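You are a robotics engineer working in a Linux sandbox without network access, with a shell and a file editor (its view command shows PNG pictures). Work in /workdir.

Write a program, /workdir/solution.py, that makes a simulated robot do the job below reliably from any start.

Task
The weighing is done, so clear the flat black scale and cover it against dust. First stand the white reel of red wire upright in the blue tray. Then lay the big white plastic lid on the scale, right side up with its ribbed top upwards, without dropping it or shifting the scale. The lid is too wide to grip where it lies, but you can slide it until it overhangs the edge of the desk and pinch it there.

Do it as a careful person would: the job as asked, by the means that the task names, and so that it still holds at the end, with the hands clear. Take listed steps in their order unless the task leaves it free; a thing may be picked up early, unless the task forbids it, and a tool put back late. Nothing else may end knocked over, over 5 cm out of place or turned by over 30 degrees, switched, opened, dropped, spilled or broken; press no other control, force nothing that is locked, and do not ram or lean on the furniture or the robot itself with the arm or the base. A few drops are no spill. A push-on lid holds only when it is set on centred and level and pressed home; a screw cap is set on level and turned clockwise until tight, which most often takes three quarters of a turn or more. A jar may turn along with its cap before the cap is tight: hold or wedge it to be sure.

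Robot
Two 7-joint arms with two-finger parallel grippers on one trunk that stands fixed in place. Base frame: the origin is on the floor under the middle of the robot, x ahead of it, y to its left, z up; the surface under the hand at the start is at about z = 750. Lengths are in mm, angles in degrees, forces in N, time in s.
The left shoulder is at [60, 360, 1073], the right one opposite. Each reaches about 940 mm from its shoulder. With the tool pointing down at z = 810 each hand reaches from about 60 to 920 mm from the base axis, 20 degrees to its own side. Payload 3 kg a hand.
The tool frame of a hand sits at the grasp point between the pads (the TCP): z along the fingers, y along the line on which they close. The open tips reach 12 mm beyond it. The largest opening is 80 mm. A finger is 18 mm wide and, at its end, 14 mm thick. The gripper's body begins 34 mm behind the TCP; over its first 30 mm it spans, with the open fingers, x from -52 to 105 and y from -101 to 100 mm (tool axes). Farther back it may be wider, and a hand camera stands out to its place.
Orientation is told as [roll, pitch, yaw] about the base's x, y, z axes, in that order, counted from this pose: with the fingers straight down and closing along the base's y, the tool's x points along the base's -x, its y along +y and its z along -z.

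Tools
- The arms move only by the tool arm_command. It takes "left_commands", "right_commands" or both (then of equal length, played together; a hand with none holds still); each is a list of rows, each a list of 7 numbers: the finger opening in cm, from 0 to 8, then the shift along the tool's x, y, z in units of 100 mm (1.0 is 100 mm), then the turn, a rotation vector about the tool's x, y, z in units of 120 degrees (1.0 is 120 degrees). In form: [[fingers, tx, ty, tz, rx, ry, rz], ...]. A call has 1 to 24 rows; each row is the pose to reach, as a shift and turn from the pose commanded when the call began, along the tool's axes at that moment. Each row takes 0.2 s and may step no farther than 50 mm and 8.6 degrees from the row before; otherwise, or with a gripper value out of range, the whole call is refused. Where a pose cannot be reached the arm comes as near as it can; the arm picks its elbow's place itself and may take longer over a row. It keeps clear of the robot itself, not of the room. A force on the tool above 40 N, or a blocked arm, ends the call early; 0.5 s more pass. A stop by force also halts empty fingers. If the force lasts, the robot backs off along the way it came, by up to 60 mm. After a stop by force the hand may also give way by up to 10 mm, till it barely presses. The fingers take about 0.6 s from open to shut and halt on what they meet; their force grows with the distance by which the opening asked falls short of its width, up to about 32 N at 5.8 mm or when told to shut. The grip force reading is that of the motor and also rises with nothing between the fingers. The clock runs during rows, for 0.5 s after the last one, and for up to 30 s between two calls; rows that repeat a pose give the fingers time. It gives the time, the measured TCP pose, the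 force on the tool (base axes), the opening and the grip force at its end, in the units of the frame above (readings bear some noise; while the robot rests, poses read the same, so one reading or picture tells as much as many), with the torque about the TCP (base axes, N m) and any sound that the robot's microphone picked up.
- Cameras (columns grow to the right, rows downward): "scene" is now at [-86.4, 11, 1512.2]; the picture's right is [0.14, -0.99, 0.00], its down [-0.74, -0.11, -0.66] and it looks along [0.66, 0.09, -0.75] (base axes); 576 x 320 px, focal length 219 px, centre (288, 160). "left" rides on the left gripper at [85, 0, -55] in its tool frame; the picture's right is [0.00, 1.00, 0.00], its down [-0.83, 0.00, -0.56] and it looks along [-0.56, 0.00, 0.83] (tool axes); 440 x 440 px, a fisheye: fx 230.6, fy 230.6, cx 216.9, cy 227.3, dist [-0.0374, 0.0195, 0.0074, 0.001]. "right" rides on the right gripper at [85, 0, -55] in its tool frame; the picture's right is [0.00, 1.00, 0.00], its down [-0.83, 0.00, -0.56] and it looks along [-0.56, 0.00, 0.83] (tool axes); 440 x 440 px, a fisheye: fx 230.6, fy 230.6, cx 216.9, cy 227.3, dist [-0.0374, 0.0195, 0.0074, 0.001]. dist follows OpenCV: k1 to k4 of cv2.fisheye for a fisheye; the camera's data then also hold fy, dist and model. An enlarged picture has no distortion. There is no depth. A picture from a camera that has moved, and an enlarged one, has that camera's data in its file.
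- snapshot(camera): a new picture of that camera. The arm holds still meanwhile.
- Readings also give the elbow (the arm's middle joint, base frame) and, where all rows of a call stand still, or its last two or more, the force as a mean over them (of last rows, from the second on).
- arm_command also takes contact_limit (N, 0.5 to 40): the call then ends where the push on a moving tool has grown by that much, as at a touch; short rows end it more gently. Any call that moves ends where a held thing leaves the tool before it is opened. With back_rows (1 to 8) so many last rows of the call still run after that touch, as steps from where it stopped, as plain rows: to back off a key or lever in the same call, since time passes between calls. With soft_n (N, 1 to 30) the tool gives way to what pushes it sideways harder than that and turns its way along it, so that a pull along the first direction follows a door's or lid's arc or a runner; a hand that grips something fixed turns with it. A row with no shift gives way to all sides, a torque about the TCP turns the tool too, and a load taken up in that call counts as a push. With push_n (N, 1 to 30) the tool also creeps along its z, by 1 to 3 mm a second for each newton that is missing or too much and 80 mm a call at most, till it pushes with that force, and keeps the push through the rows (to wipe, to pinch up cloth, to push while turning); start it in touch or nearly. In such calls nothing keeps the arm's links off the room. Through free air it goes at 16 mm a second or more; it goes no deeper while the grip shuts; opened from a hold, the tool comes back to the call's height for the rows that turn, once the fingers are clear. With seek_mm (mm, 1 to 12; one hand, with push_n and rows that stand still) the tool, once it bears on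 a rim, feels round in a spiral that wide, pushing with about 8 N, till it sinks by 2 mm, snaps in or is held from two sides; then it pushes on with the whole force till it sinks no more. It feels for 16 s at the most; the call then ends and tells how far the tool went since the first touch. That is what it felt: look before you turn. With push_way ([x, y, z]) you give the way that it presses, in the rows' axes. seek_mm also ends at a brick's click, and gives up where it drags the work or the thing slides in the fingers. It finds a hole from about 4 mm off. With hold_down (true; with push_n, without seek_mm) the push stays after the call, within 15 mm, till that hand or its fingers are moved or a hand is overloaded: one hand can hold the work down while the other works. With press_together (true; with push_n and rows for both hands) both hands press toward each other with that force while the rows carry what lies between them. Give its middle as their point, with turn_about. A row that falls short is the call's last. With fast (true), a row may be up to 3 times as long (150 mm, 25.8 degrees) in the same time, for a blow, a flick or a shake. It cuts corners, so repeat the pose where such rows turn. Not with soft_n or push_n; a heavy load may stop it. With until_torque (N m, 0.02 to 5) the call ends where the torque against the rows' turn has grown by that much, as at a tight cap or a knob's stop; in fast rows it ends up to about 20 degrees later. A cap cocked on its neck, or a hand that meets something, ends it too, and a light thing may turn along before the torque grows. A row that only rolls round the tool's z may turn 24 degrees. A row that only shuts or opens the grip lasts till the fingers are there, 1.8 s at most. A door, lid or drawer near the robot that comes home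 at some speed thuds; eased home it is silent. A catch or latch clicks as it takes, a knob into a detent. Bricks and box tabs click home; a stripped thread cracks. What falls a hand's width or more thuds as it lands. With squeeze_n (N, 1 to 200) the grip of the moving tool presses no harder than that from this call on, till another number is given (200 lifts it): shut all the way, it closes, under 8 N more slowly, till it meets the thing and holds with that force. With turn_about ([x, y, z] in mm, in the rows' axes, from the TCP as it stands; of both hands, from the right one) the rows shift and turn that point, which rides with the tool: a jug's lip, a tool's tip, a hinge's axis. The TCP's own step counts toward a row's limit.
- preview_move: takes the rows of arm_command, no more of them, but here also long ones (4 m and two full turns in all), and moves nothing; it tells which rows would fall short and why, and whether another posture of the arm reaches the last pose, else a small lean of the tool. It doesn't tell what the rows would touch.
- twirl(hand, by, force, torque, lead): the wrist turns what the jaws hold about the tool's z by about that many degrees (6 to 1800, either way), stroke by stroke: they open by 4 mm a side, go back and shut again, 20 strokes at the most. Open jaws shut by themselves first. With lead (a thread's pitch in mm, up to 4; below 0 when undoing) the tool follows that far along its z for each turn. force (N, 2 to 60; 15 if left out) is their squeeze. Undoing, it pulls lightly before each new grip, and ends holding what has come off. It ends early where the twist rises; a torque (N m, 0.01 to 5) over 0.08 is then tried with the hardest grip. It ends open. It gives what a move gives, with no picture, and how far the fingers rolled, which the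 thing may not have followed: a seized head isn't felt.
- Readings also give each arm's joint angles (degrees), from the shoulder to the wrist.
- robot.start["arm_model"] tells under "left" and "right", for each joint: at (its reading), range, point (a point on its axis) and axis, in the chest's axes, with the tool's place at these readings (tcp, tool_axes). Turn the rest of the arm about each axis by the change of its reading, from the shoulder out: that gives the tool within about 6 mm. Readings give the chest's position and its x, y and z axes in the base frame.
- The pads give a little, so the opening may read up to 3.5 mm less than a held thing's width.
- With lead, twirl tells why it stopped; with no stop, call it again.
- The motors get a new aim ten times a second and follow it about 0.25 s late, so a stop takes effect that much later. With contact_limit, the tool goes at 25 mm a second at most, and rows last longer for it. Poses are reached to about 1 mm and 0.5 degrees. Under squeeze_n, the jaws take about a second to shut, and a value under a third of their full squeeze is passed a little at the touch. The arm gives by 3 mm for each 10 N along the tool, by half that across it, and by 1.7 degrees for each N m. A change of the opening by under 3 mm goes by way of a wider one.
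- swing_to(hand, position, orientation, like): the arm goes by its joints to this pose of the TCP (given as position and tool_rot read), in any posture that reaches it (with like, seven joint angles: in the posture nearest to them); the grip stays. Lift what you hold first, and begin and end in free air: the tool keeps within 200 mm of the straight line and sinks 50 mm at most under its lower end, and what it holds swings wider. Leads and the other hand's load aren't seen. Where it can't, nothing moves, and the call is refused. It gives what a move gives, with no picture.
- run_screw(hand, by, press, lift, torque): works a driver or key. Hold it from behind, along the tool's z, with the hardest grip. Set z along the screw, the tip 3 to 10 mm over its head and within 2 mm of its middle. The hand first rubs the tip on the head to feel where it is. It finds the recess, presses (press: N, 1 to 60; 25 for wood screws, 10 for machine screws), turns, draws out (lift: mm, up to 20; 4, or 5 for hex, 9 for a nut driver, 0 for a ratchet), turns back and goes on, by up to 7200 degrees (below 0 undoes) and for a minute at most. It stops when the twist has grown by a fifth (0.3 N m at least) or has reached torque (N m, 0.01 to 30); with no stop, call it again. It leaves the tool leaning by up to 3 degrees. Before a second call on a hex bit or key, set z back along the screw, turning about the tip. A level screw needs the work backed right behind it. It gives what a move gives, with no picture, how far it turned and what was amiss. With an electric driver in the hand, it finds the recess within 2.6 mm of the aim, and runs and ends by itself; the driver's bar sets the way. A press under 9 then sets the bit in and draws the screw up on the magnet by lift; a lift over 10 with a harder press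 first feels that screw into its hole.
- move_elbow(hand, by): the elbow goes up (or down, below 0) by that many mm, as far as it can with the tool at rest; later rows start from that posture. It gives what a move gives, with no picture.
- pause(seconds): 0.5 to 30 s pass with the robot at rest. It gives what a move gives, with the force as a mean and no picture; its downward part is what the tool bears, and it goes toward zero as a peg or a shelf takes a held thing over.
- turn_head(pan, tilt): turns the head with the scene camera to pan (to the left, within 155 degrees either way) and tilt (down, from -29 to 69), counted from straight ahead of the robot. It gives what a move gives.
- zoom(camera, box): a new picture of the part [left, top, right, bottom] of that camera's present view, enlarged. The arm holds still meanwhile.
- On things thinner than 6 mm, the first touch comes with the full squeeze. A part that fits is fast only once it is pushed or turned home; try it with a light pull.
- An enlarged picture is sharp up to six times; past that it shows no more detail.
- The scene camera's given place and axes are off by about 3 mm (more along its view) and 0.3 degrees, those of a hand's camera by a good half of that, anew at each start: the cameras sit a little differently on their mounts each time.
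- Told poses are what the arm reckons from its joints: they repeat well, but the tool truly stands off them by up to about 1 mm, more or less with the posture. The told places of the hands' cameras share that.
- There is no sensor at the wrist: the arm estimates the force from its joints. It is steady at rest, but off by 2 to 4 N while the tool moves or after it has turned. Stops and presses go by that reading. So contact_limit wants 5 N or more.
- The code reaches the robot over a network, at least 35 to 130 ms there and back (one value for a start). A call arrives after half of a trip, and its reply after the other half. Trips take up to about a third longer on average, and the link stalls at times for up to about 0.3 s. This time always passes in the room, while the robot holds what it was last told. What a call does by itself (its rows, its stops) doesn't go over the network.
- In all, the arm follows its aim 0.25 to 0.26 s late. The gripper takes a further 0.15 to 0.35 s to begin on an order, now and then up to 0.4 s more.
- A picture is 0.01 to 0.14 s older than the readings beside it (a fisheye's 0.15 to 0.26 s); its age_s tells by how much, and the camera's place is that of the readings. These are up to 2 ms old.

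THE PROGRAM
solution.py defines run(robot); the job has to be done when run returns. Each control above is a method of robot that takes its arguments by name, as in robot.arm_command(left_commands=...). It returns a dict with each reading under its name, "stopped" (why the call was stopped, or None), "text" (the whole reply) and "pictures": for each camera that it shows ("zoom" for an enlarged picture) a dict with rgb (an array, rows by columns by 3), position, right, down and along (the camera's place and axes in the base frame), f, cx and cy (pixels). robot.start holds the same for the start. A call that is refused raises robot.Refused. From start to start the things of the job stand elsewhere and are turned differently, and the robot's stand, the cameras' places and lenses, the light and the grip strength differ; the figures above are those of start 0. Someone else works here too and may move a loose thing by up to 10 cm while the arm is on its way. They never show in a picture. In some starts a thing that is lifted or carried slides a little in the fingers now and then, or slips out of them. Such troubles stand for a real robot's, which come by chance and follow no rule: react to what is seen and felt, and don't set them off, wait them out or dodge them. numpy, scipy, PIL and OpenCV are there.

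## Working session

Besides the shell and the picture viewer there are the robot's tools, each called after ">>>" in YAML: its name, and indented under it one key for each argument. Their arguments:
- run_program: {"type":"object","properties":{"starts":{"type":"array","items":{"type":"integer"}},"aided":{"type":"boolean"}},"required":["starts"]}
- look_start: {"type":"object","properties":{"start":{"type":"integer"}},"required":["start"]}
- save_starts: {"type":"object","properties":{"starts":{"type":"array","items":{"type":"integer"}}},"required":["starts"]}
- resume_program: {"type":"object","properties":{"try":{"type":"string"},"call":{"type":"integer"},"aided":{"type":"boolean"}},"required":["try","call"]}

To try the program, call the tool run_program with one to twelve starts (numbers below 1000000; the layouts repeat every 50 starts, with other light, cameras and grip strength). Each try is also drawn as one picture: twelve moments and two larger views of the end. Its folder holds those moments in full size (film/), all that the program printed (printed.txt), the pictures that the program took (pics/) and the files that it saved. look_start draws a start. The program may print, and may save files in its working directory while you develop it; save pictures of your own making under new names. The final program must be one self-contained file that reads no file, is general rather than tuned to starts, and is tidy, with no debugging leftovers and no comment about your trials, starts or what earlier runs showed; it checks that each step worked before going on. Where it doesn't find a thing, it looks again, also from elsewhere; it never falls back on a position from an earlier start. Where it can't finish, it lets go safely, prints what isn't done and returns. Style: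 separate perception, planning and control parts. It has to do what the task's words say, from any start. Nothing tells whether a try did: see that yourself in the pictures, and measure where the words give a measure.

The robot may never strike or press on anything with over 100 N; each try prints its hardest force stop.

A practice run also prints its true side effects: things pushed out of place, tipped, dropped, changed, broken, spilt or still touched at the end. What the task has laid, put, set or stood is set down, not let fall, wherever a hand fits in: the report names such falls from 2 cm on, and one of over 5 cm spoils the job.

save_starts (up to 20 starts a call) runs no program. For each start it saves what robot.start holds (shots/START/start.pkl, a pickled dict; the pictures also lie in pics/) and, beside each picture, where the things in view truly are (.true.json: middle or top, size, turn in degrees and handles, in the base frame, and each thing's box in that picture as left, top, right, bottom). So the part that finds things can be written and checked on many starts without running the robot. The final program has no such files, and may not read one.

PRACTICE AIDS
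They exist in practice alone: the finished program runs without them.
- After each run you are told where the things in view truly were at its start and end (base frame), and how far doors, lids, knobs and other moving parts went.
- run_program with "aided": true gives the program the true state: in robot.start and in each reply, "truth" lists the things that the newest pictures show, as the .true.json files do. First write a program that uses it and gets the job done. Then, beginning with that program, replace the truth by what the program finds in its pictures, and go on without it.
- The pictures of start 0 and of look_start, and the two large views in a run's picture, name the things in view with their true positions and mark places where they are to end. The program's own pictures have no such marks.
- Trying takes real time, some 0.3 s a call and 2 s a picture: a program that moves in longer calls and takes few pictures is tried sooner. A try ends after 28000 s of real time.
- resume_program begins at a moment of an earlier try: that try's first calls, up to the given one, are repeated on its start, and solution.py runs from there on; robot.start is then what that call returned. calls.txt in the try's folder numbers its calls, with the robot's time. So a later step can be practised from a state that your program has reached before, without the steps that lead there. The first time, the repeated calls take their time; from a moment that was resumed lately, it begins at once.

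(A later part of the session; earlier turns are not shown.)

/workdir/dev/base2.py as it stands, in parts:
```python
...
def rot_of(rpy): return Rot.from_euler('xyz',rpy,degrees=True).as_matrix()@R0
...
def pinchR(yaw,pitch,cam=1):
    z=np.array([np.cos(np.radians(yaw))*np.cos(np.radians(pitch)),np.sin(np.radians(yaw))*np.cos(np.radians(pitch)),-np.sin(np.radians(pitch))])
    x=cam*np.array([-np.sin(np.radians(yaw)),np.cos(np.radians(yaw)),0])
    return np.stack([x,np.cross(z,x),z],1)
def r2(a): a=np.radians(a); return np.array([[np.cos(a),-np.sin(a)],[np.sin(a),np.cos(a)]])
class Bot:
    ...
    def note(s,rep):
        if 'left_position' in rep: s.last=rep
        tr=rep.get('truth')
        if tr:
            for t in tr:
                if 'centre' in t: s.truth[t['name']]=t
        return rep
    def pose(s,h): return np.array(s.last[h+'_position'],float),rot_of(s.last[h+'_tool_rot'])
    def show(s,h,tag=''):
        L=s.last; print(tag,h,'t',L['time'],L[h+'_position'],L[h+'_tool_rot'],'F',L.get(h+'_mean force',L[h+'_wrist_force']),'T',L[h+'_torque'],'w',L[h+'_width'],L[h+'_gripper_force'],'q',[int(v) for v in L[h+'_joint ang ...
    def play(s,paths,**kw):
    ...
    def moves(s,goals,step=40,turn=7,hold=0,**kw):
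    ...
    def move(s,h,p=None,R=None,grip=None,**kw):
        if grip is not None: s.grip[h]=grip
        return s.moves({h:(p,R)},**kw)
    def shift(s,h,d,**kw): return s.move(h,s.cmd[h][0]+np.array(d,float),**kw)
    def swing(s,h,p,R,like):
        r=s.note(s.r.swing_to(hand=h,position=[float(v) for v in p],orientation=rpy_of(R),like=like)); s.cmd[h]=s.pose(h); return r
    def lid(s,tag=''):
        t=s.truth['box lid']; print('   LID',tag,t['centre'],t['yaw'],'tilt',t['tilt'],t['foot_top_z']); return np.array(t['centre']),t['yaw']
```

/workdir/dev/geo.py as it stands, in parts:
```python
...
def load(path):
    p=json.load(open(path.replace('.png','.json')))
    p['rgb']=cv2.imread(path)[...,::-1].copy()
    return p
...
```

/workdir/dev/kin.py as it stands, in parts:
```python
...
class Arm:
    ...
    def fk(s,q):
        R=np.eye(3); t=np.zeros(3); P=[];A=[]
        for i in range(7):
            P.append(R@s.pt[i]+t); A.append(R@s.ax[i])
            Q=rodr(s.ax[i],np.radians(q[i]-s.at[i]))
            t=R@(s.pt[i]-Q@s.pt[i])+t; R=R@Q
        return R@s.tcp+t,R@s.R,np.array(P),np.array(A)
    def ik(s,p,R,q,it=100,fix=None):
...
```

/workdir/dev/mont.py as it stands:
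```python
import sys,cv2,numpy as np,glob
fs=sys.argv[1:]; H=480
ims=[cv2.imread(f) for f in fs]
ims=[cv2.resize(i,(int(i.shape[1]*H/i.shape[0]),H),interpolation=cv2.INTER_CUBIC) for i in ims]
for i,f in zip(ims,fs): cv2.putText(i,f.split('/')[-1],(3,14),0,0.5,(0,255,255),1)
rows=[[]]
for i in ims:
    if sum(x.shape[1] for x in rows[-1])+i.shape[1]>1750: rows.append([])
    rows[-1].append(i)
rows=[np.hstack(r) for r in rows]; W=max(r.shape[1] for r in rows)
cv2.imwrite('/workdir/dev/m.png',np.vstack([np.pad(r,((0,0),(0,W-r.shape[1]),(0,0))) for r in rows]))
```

View /workdir/dev/m.png

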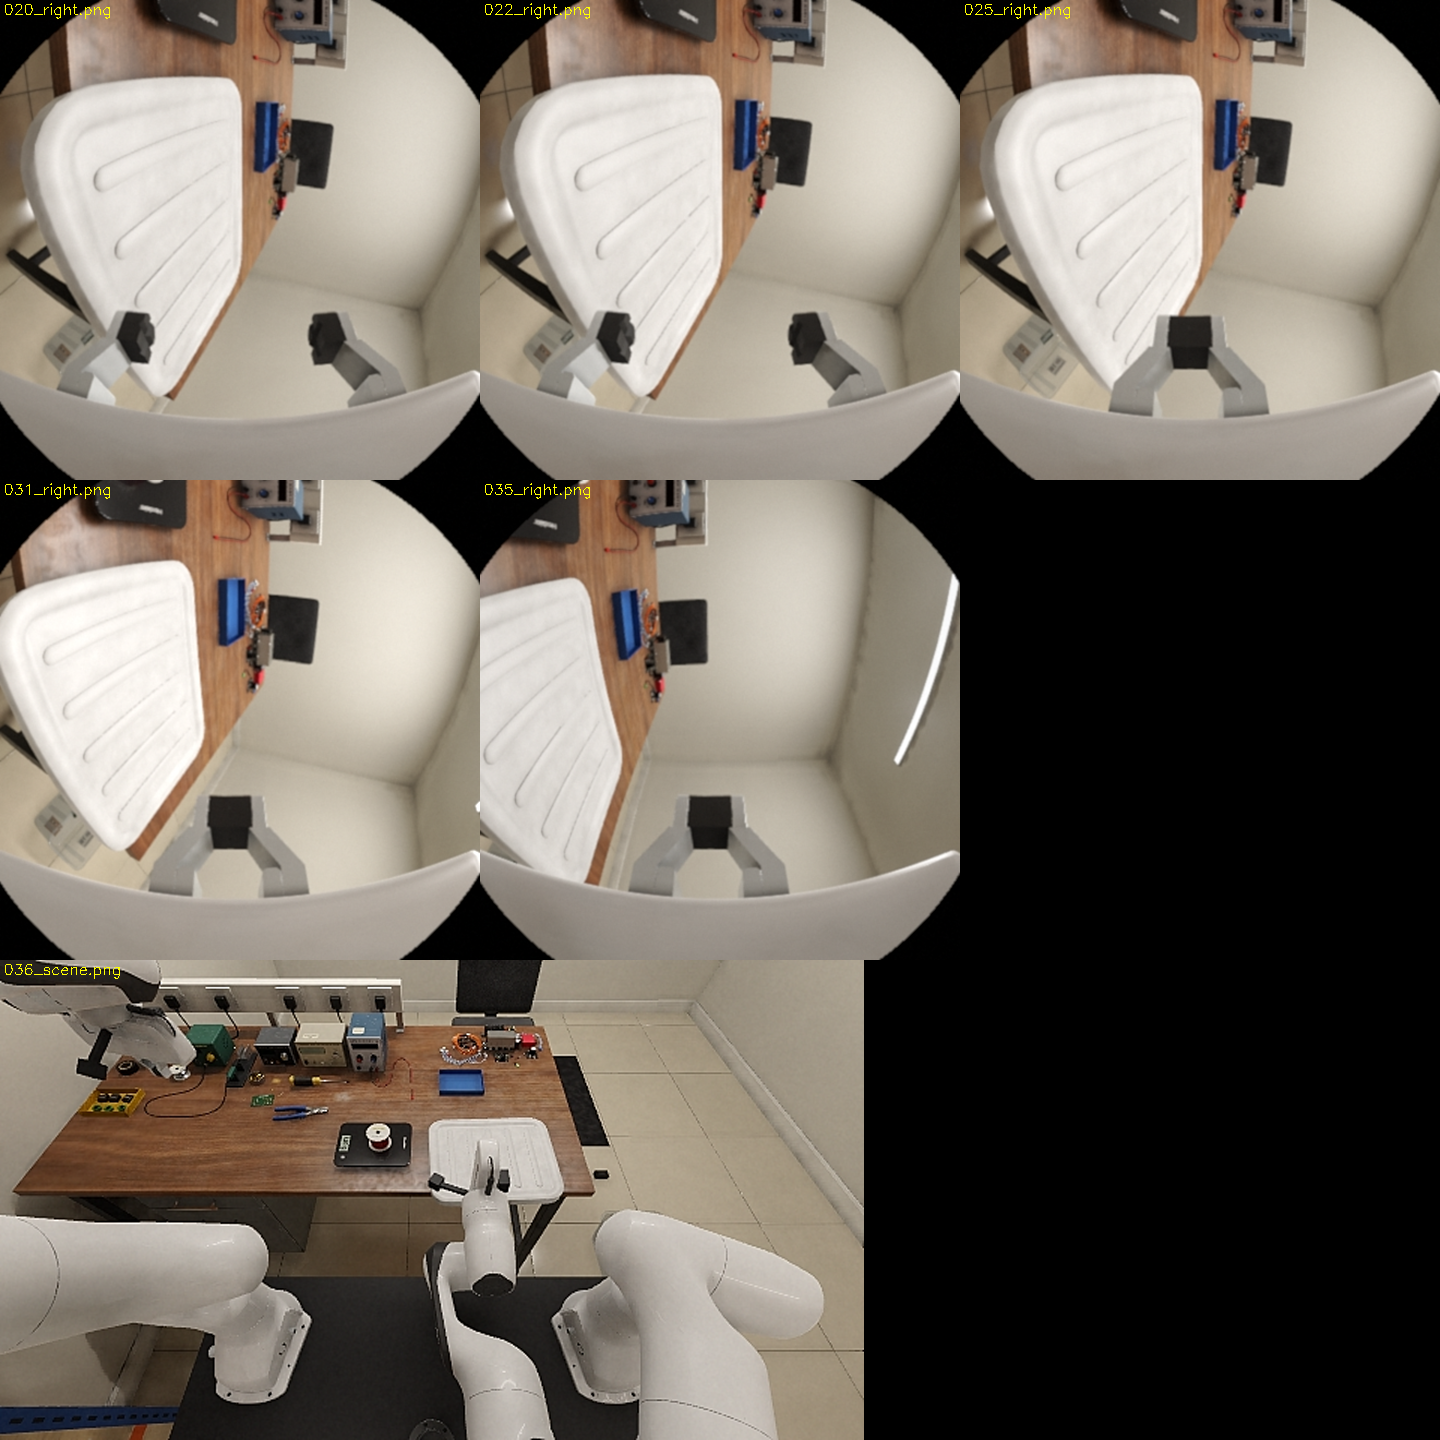

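```bash
cd /workdir; cat > dev/k2.py <<'E'
import sys; sys.path.insert(0,'dev')
from kin import *
np.set_printoptions(precision=0,suppress=True,linewidth=200)
d=pickle.load(open('shots/0/start.pkl','rb'))
a=Arm(d,'right')
for p,pitch in [((380,40,920),20),((340,40,900),15),((330,0,880),12)]:
    q=a.ik(np.array(p,float),pinchR(0,pitch,1),[75,43,0,140,-100,88,-80],fix=2); print(p,q,a.fk(q)[2][[3,4]])
E
python3 dev/k2.py; cat dev/base2.py > solution.py; cat >> solution.py <<'E'
def run(robot):
    b=Bot(robot)
    c,yaw=b.lid()
    b.grip['right']=70
    b.swing('right',[340,40,900],pinchR(0,15),[76,27,0,140,-100,66,-100]); b.show('right')
    b.move('right',[325,-60,820],pinchR(0,12)); b.show('right')
    b.move('right',[325,c[1],762],pinchR(0,12),step=20); b.show('right')
    b.note(robot.snapshot(camera='right'))
    b.move('right',[370,c[1],762],pinchR(0,12),step=10,hold=3); b.show('right'); b.lid()
    b.note(robot.snapshot(camera='right'))
    b.move('right',grip=0,hold=5); b.show('right'); b.lid()
    b.note(robot.snapshot(camera='right'))
    for i in range(4):
        b.shift('right',[0,0,20],step=5,hold=3); b.show('right'); b.lid()
    b.note(robot.snapshot(camera='right'))
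    b.note(robot.pause(seconds=5)); b.show('right'); b.lid()
    b.move('right',R=pinchR(0,0),turn=3,hold=2); b.show('right'); b.lid()
    b.note(robot.snapshot(camera='right'))
    b.note(robot.snapshot(camera='scene')); b.lid()
E
```

```text
(380, 40, 920) [  67.   11.    0.  142. -101.   62. -118.] [[ 115. -231. 1368.]
 [ 212.   -2. 1064.]]
(340, 40, 900) [  75.   15.    0.  143.  -99.   70. -112.] [[ 103. -206. 1358.]
 [ 161.    6. 1032.]]
(330, 0, 880) [  76.   16.    0.  149. -101.   75. -105.] [[ 101. -199. 1354.]
 [ 145.  -23. 1006.]]
```

>>> resume_program:
  try: "runs/009_start0"
  call: 9
  aided: true

```text
start 0: the program ran to its end; ended at 47 s after 17 calls; force stops 0; side effects: white box lid is still touched; picture: runs/011_start0/film.png
truly, at the start (base frame, mm): red wire reel middle [560.0, 152.0, 791.0], turned -90.0 degrees; blue board tray top [840.0, -100.0, 752.0], turned -90.0 degrees; box lid middle [575.0, -194.0, 762.0], turned 105.0 degrees; parts scale middle [560.0, 170.0, 759.0], turned 180.0 degrees; parts scale tare button middle [505.0, 256.0, 769.0], slid to -0.0 (shut 0.0, open 2.0); pliers middle [693.0, 418.0, 758.0], turned -84.0 degrees; blue board tray middle [840.0, -100.0, 761.0], turned -90.0 degrees; driver board middle [990.0, -255.0, 760.0], turned 91.0 degrees
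truly, at the end (base frame, mm): red wire reel middle [560.0, 152.0, 791.0], turned -90.0 degrees; blue board tray top [840.0, -100.0, 752.0], turned -90.0 degrees; box lid middle [501.0, -174.0, 813.0], turned 92.0 degrees; parts scale middle [560.0, 170.0, 759.0], turned 180.0 degrees; pliers middle [693.0, 418.0, 758.0], turned -84.0 degrees; parts scale tare button middle [505.0, 256.0, 769.0], slid to -0.0 (shut 0.0, open 2.0)
truly, parts that move: parts scale tare button slides from 0 (shut) to 2 (open) mm: -0 at the start, -0 to -0 on the way, -0 at the end
   LID  [507.0, -174.0, 762.0] 92.0 tilt 0 [750.0, 773.0]
 right t 23.3 [340.2, 40.0, 899.9] [75.2, 0.0, -90.1] F [1.3, -4.6, 1.8] T [0.51, 0.23, 0.62] w 0.0 23.6 q [72, 14, 2, 143, -98, 71, -112] stop None
 right t 24.7 [324.3, -60.9, 819.9] [77.9, 0.1, -89.8] F [1.2, -1.4, 4.1] T [0.79, 0.73, 0.29] w 69.8 0.1 q [75, 23, 0, 153, -104, 77, -92] stop None
 right t 26.6 [325.2, -174.6, 762.8] [77.9, 0.1, -89.9] F [2.0, -1.7, 3.7] T [0.36, 0.56, 0.25] w 69.8 0.0 q [72, 36, -3, 160, -112, 82, -73] stop None
 right t 28.9 [369.6, -173.7, 762.0] [77.8, 0.0, -89.9] F [1.31, -2.18, 2.59] T [0.54, 0.27, 0.23] w 69.8 0.1 q [70, 36, -9, 157, -120, 79, -75] stop None
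   LID  [507.0, -174.0, 762.0] 92.0 tilt 0 [750.0, 773.0]
 right t 31.5 [369.9, -173.6, 765.4] [79.0, 0.1, -90.0] F [0.98, -3.24, 11.33] T [0.66, -0.24, 0.51] w 18.6 32.2 q [71, 36, -9, 157, -119, 80, -75] stop None
   LID  [506.0, -174.0, 762.0] 92.0 tilt 0 [750.0, 774.0]
 right t 33.5 [370.0, -174.0, 781.9] [78.7, 0.1, -89.9] F [3.08, -2.37, 2.32] T [0.54, -0.21, 0.21] w 16.9 32.3 q [71, 32, -10, 160, -120, 79, -76] stop None
   LID  [506.0, -174.0, 770.0] 92.0 tilt 3 [750.0, 790.0]
 right t 35.5 [370.0, -174.1, 802.1] [78.8, 0.1, -89.9] F [1.65, -2.44, 0.89] T [0.6, -0.47, 0.21] w 14.8 32.8 q [71, 27, -10, 162, -121, 79, -79] stop None
   LID  [504.0, -174.0, 780.0] 92.0 tilt 7 [750.0, 811.0]
 right t 37.4 [370.2, -174.2, 822.1] [78.6, -0.1, -89.8] F [2.3, -3.42, 0.71] T [0.67, -0.35, 0.36] w 12.7 32.5 q [71, 21, -11, 165, -122, 77, -82] stop None
   LID  [502.0, -174.0, 791.0] 92.0 tilt 11 [750.0, 831.0]
 right t 39.4 [370.0, -173.5, 841.7] [78.3, 0.1, -89.9] F [2.5, -2.91, 1.02] T [0.6, -0.15, 0.48] w 11.1 32.2 q [70, 15, -12, 167, -122, 76, -86] stop None
   LID  [498.0, -174.0, 800.0] 92.0 tilt 15 [750.0, 851.0]
 right t 45.0 [370.1, -173.5, 841.7] [78.5, 0.1, -89.9] F [2.76, -2.68, 1.33] T [0.62, -0.2, 0.42] w 11.0 32.1 q [70, 15, -12, 167, -122, 76, -85] stop None
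   LID  [498.0, -174.0, 800.0] 92.0 tilt 15 [750.0, 851.0]
 right t 46.9 [369.9, -174.0, 841.6] [89.0, 0.0, -89.9] F [2.52, -2.91, 0.29] T [0.5, 0.49, 0.28] w 9.3 31.8 q [74, 25, -9, 164, -115, 89, -79] stop None
   LID  [501.0, -174.0, 813.0] 92.0 tilt 9 [778.0, 848.0]
   LID  [501.0, -174.0, 813.0] 92.0 tilt 9 [778.0, 848.0]
```

```bash
cd /workdir; R=$(ls -d runs/* | tail -1); cat $R/calls.txt | tail -19 | tr '\n' ';'; head -5 $R/printed.txt; python3 dev/mont.py $(ls $R/pics/*.png | tail -6)
```

```text
8 15.8 s arm_command;9 19.4 s arm_command;10 23.3 s swing_to;11 24.7 s arm_command;12 26.6 s arm_command;13 26.7 s snapshot;14 28.9 s arm_command;15 28.9 s snapshot;16 31.5 s arm_command;17 31.5 s snapshot;18 33.5 s arm_command;19 35.5 s arm_command;20 37.4 s arm_command;21 39.4 s arm_command;22 39.4 s snapshot;23 45.0 s pause;24 46.9 s arm_command;25 47.0 s snapshot;26 47.0 s snapshot;   LID  [507.0, -174.0, 762.0] 92.0 tilt 0 [750.0, 773.0]
 right t 23.3 [340.2, 40.0, 899.9] [75.2, 0.0, -90.1] F [1.3, -4.6, 1.8] T [0.51, 0.23, 0.62] w 0.0 23.6 q [72, 14, 2, 143, -98, 71, -112] stop None
 right t 24.7 [324.3, -60.9, 819.9] [77.9, 0.1, -89.8] F [1.2, -1.4, 4.1] T [0.79, 0.73, 0.29] w 69.8 0.1 q [75, 23, 0, 153, -104, 77, -92] stop None
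 right t 26.6 [325.2, -174.6, 762.8] [77.9, 0.1, -89.9] F [2.0, -1.7, 3.7] T [0.36, 0.56, 0.25] w 69.8 0.0 q [72, 36, -3, 160, -112, 82, -73] stop None
 right t 28.9 [369.6, -173.7, 762.0] [77.8, 0.0, -89.9] F [1.31, -2.18, 2.59] T [0.54, 0.27, 0.23] w 69.8 0.1 q [70, 36, -9, 157, -120, 79, -75] stop None
```

View /workdir/dev/m.png

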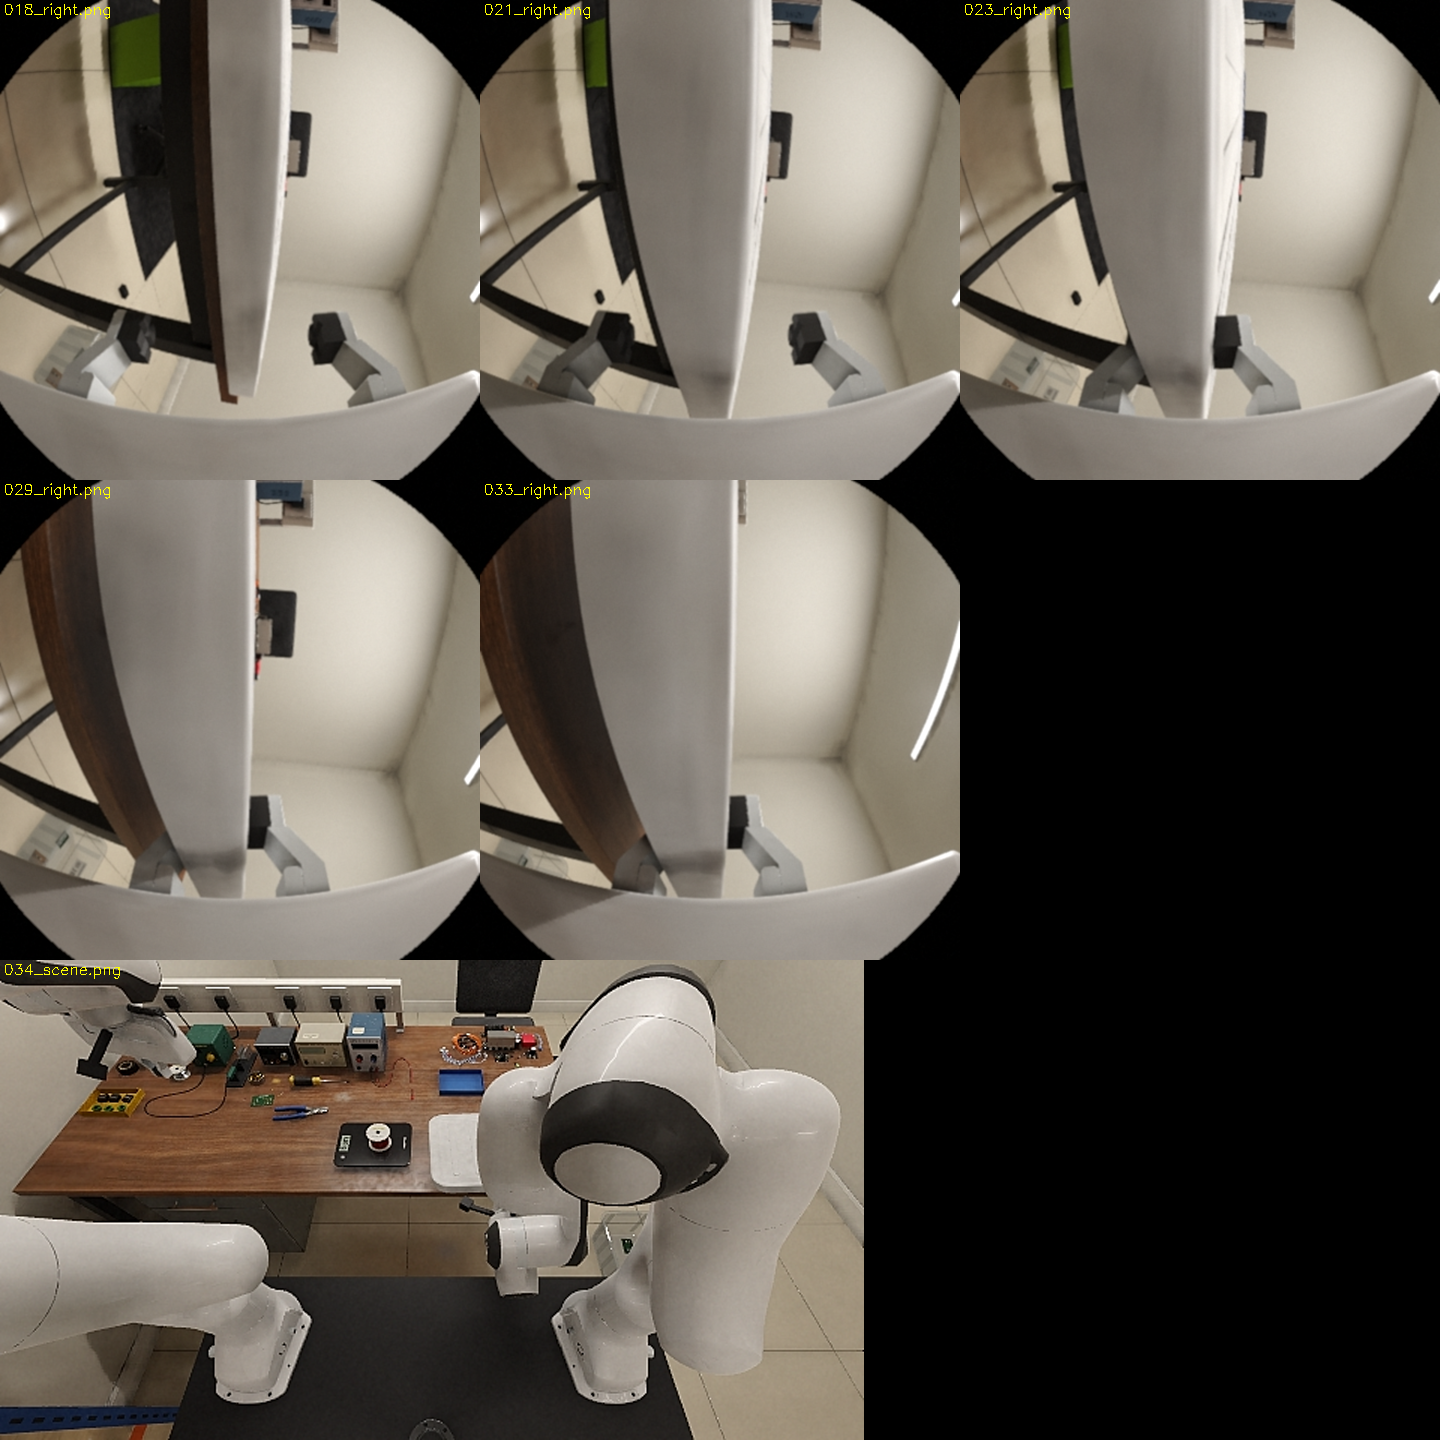

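```bash
cd /workdir; cat dev/base2.py > solution.py; cat >> solution.py <<'E'
def run(robot):
    b=Bot(robot); b.grip['right']=70
    for depth in (5,19,25):
        c,yaw=b.lid(); ex=c[0]-150
        print('=== depth',depth)
        b.move('right',[ex+depth,c[1],765],pinchR(0,10),step=10,hold=3); b.show('right')
        b.move('right',grip=0,hold=5); b.show('right'); b.lid()
        p0=b.cmd['right'][0]
        b.move('right',p0+[0,0,50],pinchR(0,4),step=6,hold=1); b.show('right'); b.lid()
        b.move('right',p0+[0,0,95],pinchR(0,0),step=6,hold=3); b.show('right'); b.lid()
        b.note(robot.snapshot(camera='right'))
        b.shift('right',[0,60,0],step=15);b.shift('right',[0,-60,0],step=15); b.show('right'); b.lid()
        b.move('right',p0+[0,0,50],pinchR(0,4),step=6,hold=1); b.show('right'); b.lid()
        b.move('right',p0,pinchR(0,10),step=6,hold=1); b.show('right'); b.lid()
        b.move('right',grip=70,hold=4); b.show('right'); b.lid()
    b.move('right',[325,c[1],765],step=10)
E
```

```text
(no output)
```

>>> resume_program:
  try: "runs/011_start0"
  call: 12
  aided: true

```text
start 0: the program ran to its end; ended at 86 s after 31 calls; force stops 1, the hardest at 40 N; side effects: none; picture: runs/012_start0/film.png
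truly, at the start (base frame, mm): red wire reel middle [560.0, 152.0, 791.0], turned -90.0 degrees; blue board tray top [840.0, -100.0, 752.0], turned -90.0 degrees; box lid middle [575.0, -194.0, 762.0], turned 105.0 degrees; parts scale middle [560.0, 170.0, 759.0], turned 180.0 degrees; parts scale tare button middle [505.0, 256.0, 769.0], slid to -0.0 (shut 0.0, open 2.0); pliers middle [693.0, 418.0, 758.0], turned -84.0 degrees; blue board tray middle [840.0, -100.0, 761.0], turned -90.0 degrees; driver board middle [990.0, -255.0, 760.0], turned 91.0 degrees
truly, at the end (base frame, mm): red wire reel middle [560.0, 152.0, 791.0], turned -90.0 degrees; blue board tray top [840.0, -100.0, 752.0], turned -90.0 degrees; box lid middle [502.0, -178.0, 762.0], turned 90.0 degrees; parts scale middle [560.0, 170.0, 759.0], turned 180.0 degrees; pliers middle [693.0, 418.0, 758.0], turned -84.0 degrees; parts scale tare button middle [505.0, 256.0, 769.0], slid to -0.0 (shut 0.0, open 2.0)
truly, parts that move: parts scale tare button slides from 0 (shut) to 2 (open) mm: -0 at the start, -0 to -0 on the way, -0 at the end
  [503.0, -174.0, 789.0] 92.0 tilt 8 [756.0, 821.0]
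 right t 64.0 [376.0, -174.2, 767.6] [81.7, 0.0, -89.8] F [3.0, -5.8, 16.4] T [0.48, -0.26, 0.88] w 10.7 31.7 q [71, 38, -9, 156, -119, 83, -74] stop None
   LID  [502.0, -174.0, 762.0] 92.0 tilt 0 [750.0, 774.0]
 right t 66.2 [375.8, -174.3, 768.3] [82.8, -0.2, -89.7] F [2.49, -3.52, 4.05] T [0.45, 0.72, 0.56] w 69.5 0.0 q [71, 38, -9, 156, -118, 84, -74] stop None right hand out of reach, approached as far as the arm can: row 1 (row 1: the arm can't take that pose from this posture; short by 0.0 mm and 3.0 degrees)
   LID  [502.0, -174.0, 762.0] 92.0 tilt 0 [750.0, 773.0]
   LID  [502.0, -174.0, 762.0] 92.0 tilt 0 [750.0, 773.0]
=== depth 25
 right t 67.5 [376.3, -174.3, 760.9] [80.1, 0.1, -90.1] F [1.58, -3.39, 4.29] T [0.64, 0.46, 0.53] w 69.5 0.1 q [70, 38, -9, 156, -119, 82, -74] stop None
 right t 69.0 [377.6, -173.6, 767.5] [80.7, 0.0, -90.0] F [1.11, -3.56, 8.07] T [0.34, -0.12, 0.47] w 10.6 32.3 q [70, 37, -9, 157, -119, 82, -75] stop stopped in row 1 (right hand): the force on the tool passed its limit at 40 N (the readings are from after the stop); the commanded pose is now the measured one
   LID  [502.0, -174.0, 762.0] 91.0 tilt 0 [750.0, 774.0]
 right t 71.6 [377.2, -174.5, 818.0] [85.8, 0.1, -90.2] F [2.5, -2.4, 0.4] T [0.61, 0.68, 0.36] w 7.6 32.3 q [72, 29, -10, 161, -117, 86, -78] stop None
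   LID  [504.0, -178.0, 797.0] 90.0 tilt 6 [770.0, 824.0]
 right t 74.3 [377.0, -173.9, 862.4] [89.8, 0.1, -90.0] F [1.22, -2.1, -1.26] T [0.34, 0.46, 0.25] w 7.6 31.7 q [73, 20, -11, 166, -117, 89, -82] stop None
   LID  [505.0, -177.0, 850.0] 90.0 tilt 2 [833.0, 867.0]
 right t 77.1 [377.1, -174.0, 863.0] [89.7, 0.2, -90.3] F [1.6, -2.8, 1.0] T [0.36, 0.82, 0.39] w 7.6 31.8 q [73, 20, -10, 166, -117, 89, -82] stop None
   LID  [505.0, -178.0, 850.0] 90.0 tilt 2 [833.0, 868.0]
 right t 79.4 [377.1, -174.2, 817.5] [86.1, 0.3, -90.0] F [1.2, -2.9, 0.5] T [0.58, 0.7, 0.33] w 7.6 32.2 q [71, 29, -9, 161, -117, 87, -78] stop None
   LID  [504.0, -178.0, 797.0] 90.0 tilt 6 [769.0, 824.0]
 right t 82.0 [376.9, -174.3, 768.5] [82.0, 0.0, -90.1] F [2.8, -2.3, 6.2] T [0.2, -0.48, 0.32] w 10.1 31.9 q [70, 38, -9, 156, -118, 83, -74] stop None
   LID  [502.0, -178.0, 762.0] 90.0 tilt 0 [750.0, 774.0]
 right t 84.7 [376.7, -174.3, 768.3] [81.9, -0.1, -90.0] F [1.64, -2.39, 3.18] T [0.24, 0.41, 0.28] w 69.5 0.0 q [70, 38, -9, 156, -118, 83, -74] stop None
   LID  [502.0, -178.0, 762.0] 90.0 tilt 0 [750.0, 773.0]
```

```bash
cd /workdir; R=$(ls -d runs/* | tail -1); head -22 $R/printed.txt | cut -c1-200; python3 dev/mont.py $(ls $R/pics/*.png | tail -3)
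```

```text
   LID  [507.0, -174.0, 762.0] 92.0 tilt 0 [750.0, 773.0]
=== depth 5
 right t 28.6 [361.4, -173.4, 764.8] [79.8, 0.0, -89.9] F [0.27, -2.08, 3.18] T [0.43, 0.33, 0.28] w 69.8 0.0 q [72, 37, -8, 157, -117, 81, -74] stop None
 right t 31.1 [361.4, -173.4, 764.8] [80.1, -0.1, -89.9] F [1.03, -2.58, 3.54] T [0.49, 0.26, 0.38] w 25.4 32.8 q [72, 37, -8, 157, -117, 82, -74] stop None
   LID  [508.0, -174.0, 763.0] 92.0 tilt 0 [750.0, 775.0]
 right t 33.7 [361.6, -173.4, 814.5] [85.7, -0.2, -90.1] F [1.5, -4.1, -0.6] T [0.45, 0.66, 0.43] w 23.1 31.9 q [74, 29, -8, 162, -114, 86, -77] stop None
   LID  [507.0, -174.0, 800.0] 92.0 tilt 6 [773.0, 827.0]
 right t 36.5 [361.3, -173.5, 859.1] [90.0, -0.2, -89.9] F [2.71, -3.49, -0.45] T [0.36, 0.63, 0.35] w 23.1 32.3 q [75, 21, -9, 166, -113, 90, -81] stop None
   LID  [507.0, -174.0, 854.0] 92.0 tilt 2 [837.0, 871.0]
 right t 39.2 [361.3, -172.7, 859.7] [89.9, -0.2, -90.2] F [2.1, -1.9, -0.5] T [0.46, 0.73, 0.31] w 23.1 31.5 q [74, 21, -8, 166, -113, 90, -81] stop None
   LID  [507.0, -174.0, 854.0] 92.0 tilt 2 [836.0, 872.0]
 right t 41.6 [361.9, -173.2, 813.9] [86.1, 0.0, -90.1] F [2.5, -2.2, 2.2] T [0.59, 1.1, 0.33] w 23.1 32.0 q [73, 30, -7, 162, -114, 87, -77] stop None
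   LID  [507.0, -174.0, 799.0] 92.0 tilt 6 [771.0, 827.0]
 right t 44.2 [361.3, -173.1, 765.8] [82.0, -0.1, -90.2] F [1.3, -2.8, 4.9] T [0.42, -0.31, 0.17] w 24.8 31.6 q [72, 38, -7, 157, -115, 84, -74] stop None
   LID  [507.0, -175.0, 763.0] 92.0 tilt 1 [750.0, 777.0]
 right t 47.1 [361.3, -173.0, 765.6] [82.2, -0.1, -90.2] F [2.07, -3.04, 2.08] T [0.64, 0.28, 0.28] w 70.3 0.0 q [72, 38, -7, 157, -115, 84, -73] stop None
   LID  [507.0, -175.0, 762.0] 92.0 tilt 0 [750.0, 773.0]
   LID  [507.0, -175.0, 762.0] 92.0 tilt 0 [750.0, 773.0]
=== depth 19
 right t 48.6 [375.1, -174.7, 764.7] [79.9, -0.1, -90.1] F [0.96, -3.03, 1.53] T [0.55, 0.34, 0.31] w 70.3 0.0 q [70, 37, -9, 157, -119, 81, -75] stop None
 right t 51.0 [375.8, -174.2, 766.6] [81.0, 0.0, -90.2] F [1.67, -3.28, 6.74] T [0.89, -0.13, 0.6] w 14.4 31.7 q [71, 37, -9, 156, -119, 82, -74] stop None
   LID  [507.0, -175.0, 762.0] 91.0 tilt 0 [750.0, 773.0]
```

View /workdir/dev/m.png

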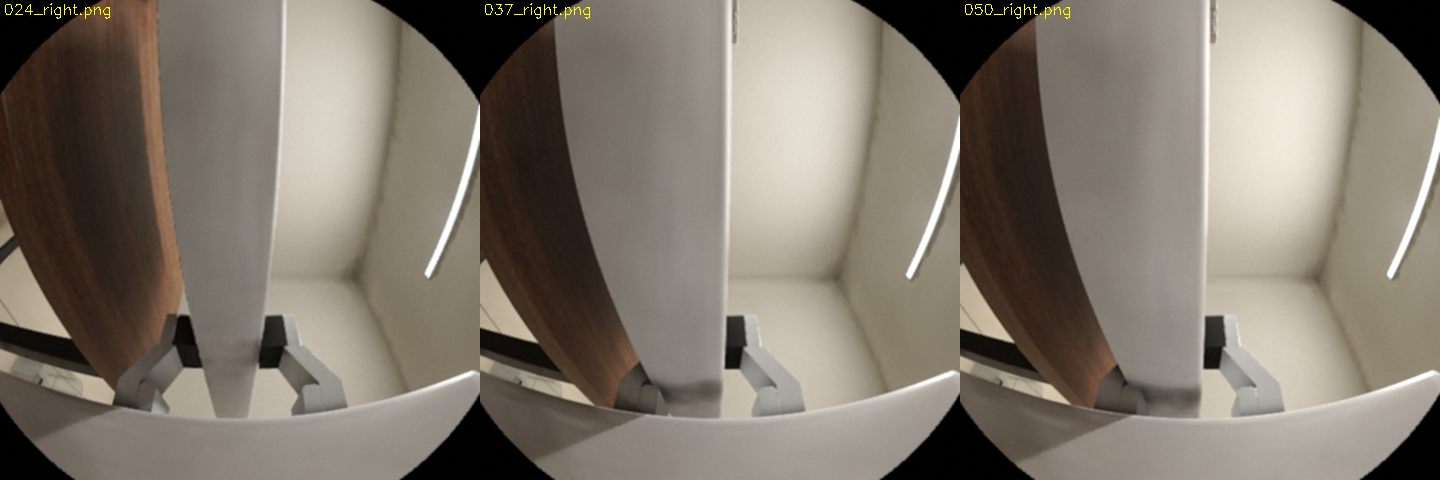

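```bash
cd /workdir; R=runs/012_start0; sed -n 19,36p $R/printed.txt | cut -c1-170
```

```text
=== depth 19
 right t 48.6 [375.1, -174.7, 764.7] [79.9, -0.1, -90.1] F [0.96, -3.03, 1.53] T [0.55, 0.34, 0.31] w 70.3 0.0 q [70, 37, -9, 157, -119, 81, -75] stop None
 right t 51.0 [375.8, -174.2, 766.6] [81.0, 0.0, -90.2] F [1.67, -3.28, 6.74] T [0.89, -0.13, 0.6] w 14.4 31.7 q [71, 37, -9, 156, -119, 82, -74] stop None
   LID  [507.0, -175.0, 762.0] 91.0 tilt 0 [750.0, 773.0]
 right t 53.5 [375.2, -174.8, 814.7] [85.7, 0.0, -90.2] F [2.5, -3.2, -0.3] T [0.62, 0.46, 0.14] w 8.0 31.7 q [73, 29, -10, 161, -117, 86, -77] stop None
   LID  [503.0, -175.0, 789.0] 91.0 tilt 8 [757.0, 821.0]
 right t 56.3 [375.5, -174.6, 859.3] [89.9, -0.2, -89.9] F [1.68, -3.28, -1.43] T [0.39, 0.56, 0.2] w 8.0 32.1 q [74, 21, -11, 165, -116, 89, -81] stop None
   LID  [505.0, -174.0, 843.0] 92.0 tilt 4 [821.0, 865.0]
 right t 59.1 [375.7, -174.2, 859.1] [89.9, -0.2, -90.2] F [1.3, -2.2, 0.7] T [0.47, 0.82, 0.24] w 8.0 32.4 q [73, 21, -10, 165, -116, 89, -82] stop None
   LID  [505.0, -175.0, 843.0] 91.0 tilt 4 [820.0, 865.0]
 right t 61.4 [375.5, -174.4, 814.3] [85.7, 0.0, -89.8] F [1.1, -2.4, 1.6] T [0.55, 0.81, 0.24] w 8.0 31.9 q [73, 29, -10, 161, -117, 86, -77] stop None
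   LID  [503.0, -174.0, 789.0] 92.0 tilt 8 [756.0, 821.0]
 right t 64.0 [376.0, -174.2, 767.6] [81.7, 0.0, -89.8] F [3.0, -5.8, 16.4] T [0.48, -0.26, 0.88] w 10.7 31.7 q [71, 38, -9, 156, -119, 83, -74] stop None
   LID  [502.0, -174.0, 762.0] 92.0 tilt 0 [750.0, 774.0]
 right t 66.2 [375.8, -174.3, 768.3] [82.8, -0.2, -89.7] F [2.49, -3.52, 4.05] T [0.45, 0.72, 0.56] w 69.5 0.0 q [71, 38, -9, 156, -118, 84, -74] stop None right hand out
   LID  [502.0, -174.0, 762.0] 92.0 tilt 0 [750.0, 773.0]
   LID  [502.0, -174.0, 762.0] 92.0 tilt 0 [750.0, 773.0]
=== depth 25
```

```bash
cd /workdir; (cat dev/base2.py; sed -n '/^def rodr/,/^def pinchR/p' dev/kin.py | head -n -1) > dev/base3.py; cat >> dev/base3.py <<'E'
def leanR(az,al):
    az,al=np.radians([az,al]); z=np.array([np.sin(al)*np.cos(az),np.sin(al)*np.sin(az),-np.cos(al)]); x=np.array([np.cos(al)*np.cos(az),np.cos(al)*np.sin(az),np.sin(al)])
    return np.stack([x,np.cross(z,x),z],1)
def azim(p): return np.degrees(np.arctan2(p[1]+360,p[0]-60))
def thing(b,n):
    t=b.truth[n]; print('   ',n,t['centre'],t['yaw'],'tilt',t['tilt'],t['foot_top_z']); return np.array(t['centre'])
def slide(b,c1,a1,depth=3.2):
    c,yaw=b.lid(); a=(yaw+45)%90-45; c=c[:2]; D=rot_of([0,0,0])
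    long_y=abs(((yaw-a)%180)-90)<1
    half=135 if long_y else 112
    offs={'left':np.array([20,half]),'right':np.array([20,-half])}
    b.grip={'left':0,'right':0}
    b.moves({h:([*(c+r2(a)@o),920],D) for h,o in offs.items()}); b.show('left'); b.show('right')
    b.moves({h:([*(c+r2(a)@o),790],D) for h,o in offs.items()}); b.show('left'); b.show('right')
    z={}
    for h in offs:
        b.shift(h,[0,0,-16],step=2,contact_limit=5); b.show(h); z[h]=b.pose(h)[0][2]
    b.moves({h:([*(c+r2(a)@o),z[h]-depth],D) for h,o in offs.items()},hold=2); b.show('left'); b.show('right')
    n=int(max(np.linalg.norm(c1-c)/7,abs(a1-a)/2,2))
    ts=[i/n for i in range(1,n+1)]+[1,1]
    b.play({h:[(np.r_[c+(c1-c)*t+r2(a+(a1-a)*t)@o,z[h]-depth],rot_of([0,0,(a1-a)*t*0])) for t in ts] for h,o in offs.items()}); b.show('left'); b.show('right')
    b.moves({h:(b.cmd[h][0]+[0,0,150],None) for h in offs}); b.lid()
E
cat dev/base3.py > solution.py; cat >> solution.py <<'E'
def run(robot):
    b=Bot(robot); A=Arm(robot.start,'right')
    b.note(robot.turn_head(pan=0,tilt=50))
    b.move('left',[420,540,1100]); b.note(robot.snapshot(camera='scene'))
    r=thing(b,'red wire reel'); s=thing(b,'parts scale'); t=s+[280,-270,0]
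    R=leanR(azim(r),35); p=r+[0,0,15]-R[:,2]*130
    q=A.ik(p,R,[azim(r),30,0,110,0,70,-180],fix=2); print(q)
    b.swing('right',p,R,[float(v) for v in q]); b.show('right')
    b.note(robot.snapshot(camera='right')); b.note(robot.snapshot(camera='scene'))
    r=thing(b,'red wire reel')
    b.move('right',r+[0,0,15]-R[:,2]*60,R); b.show('right'); b.note(robot.snapshot(camera='right'))
    b.move('right',r+[0,0,15],R,step=12,hold=1); b.show('right'); b.note(robot.snapshot(camera='right'))
    b.move('right',grip=0,hold=3); b.show('right'); thing(b,'red wire reel')
    b.shift('right',[0,0,30],step=10,hold=2); b.show('right'); thing(b,'red wire reel')
    b.note(robot.snapshot(camera='right'))
    g=np.r_[t[:2]+[-8,-10],b.cmd['right'][0][2]]
    b.move('right',g,leanR(azim(g),35),step=25,hold=1); b.show('right'); thing(b,'red wire reel')
    b.note(robot.snapshot(camera='right'))
    b.move('right',[*g[:2],798],step=10,hold=1); b.show('right'); thing(b,'red wire reel')
    b.move('right',[*g[:2],780],step=2,contact_limit=5); b.show('right'); thing(b,'red wire reel')
    b.move('right',grip=80,hold=3); b.show('right'); thing(b,'red wire reel')
    b.move('right',b.cmd['right'][0]-b.cmd['right'][1][:,2]*110,step=20); b.show('right'); thing(b,'red wire reel')
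    b.note(robot.snapshot(camera='right'))
    b.shift('right',[-80,-40,80])
    c,yaw=b.lid()
    p=np.array([c[0],c[1]-140,950]); D=rot_of([0,0,0])
    q=A.ik(p,D,[5,10,0,120,0,50,5],fix=2); b.swing('right',p,D,[float(v) for v in q]); b.show('right')
    a=(yaw+45)%90-45; long_y=abs(((yaw-a)%180)-90)<1; hx,hy=(150,180) if long_y else (180,150)
    xe=s[0]-160
    for i in range(2): slide(b,np.array([xe-38+hx,s[1]-110-hy-35]),0)
E
```

```text
(no output)
```

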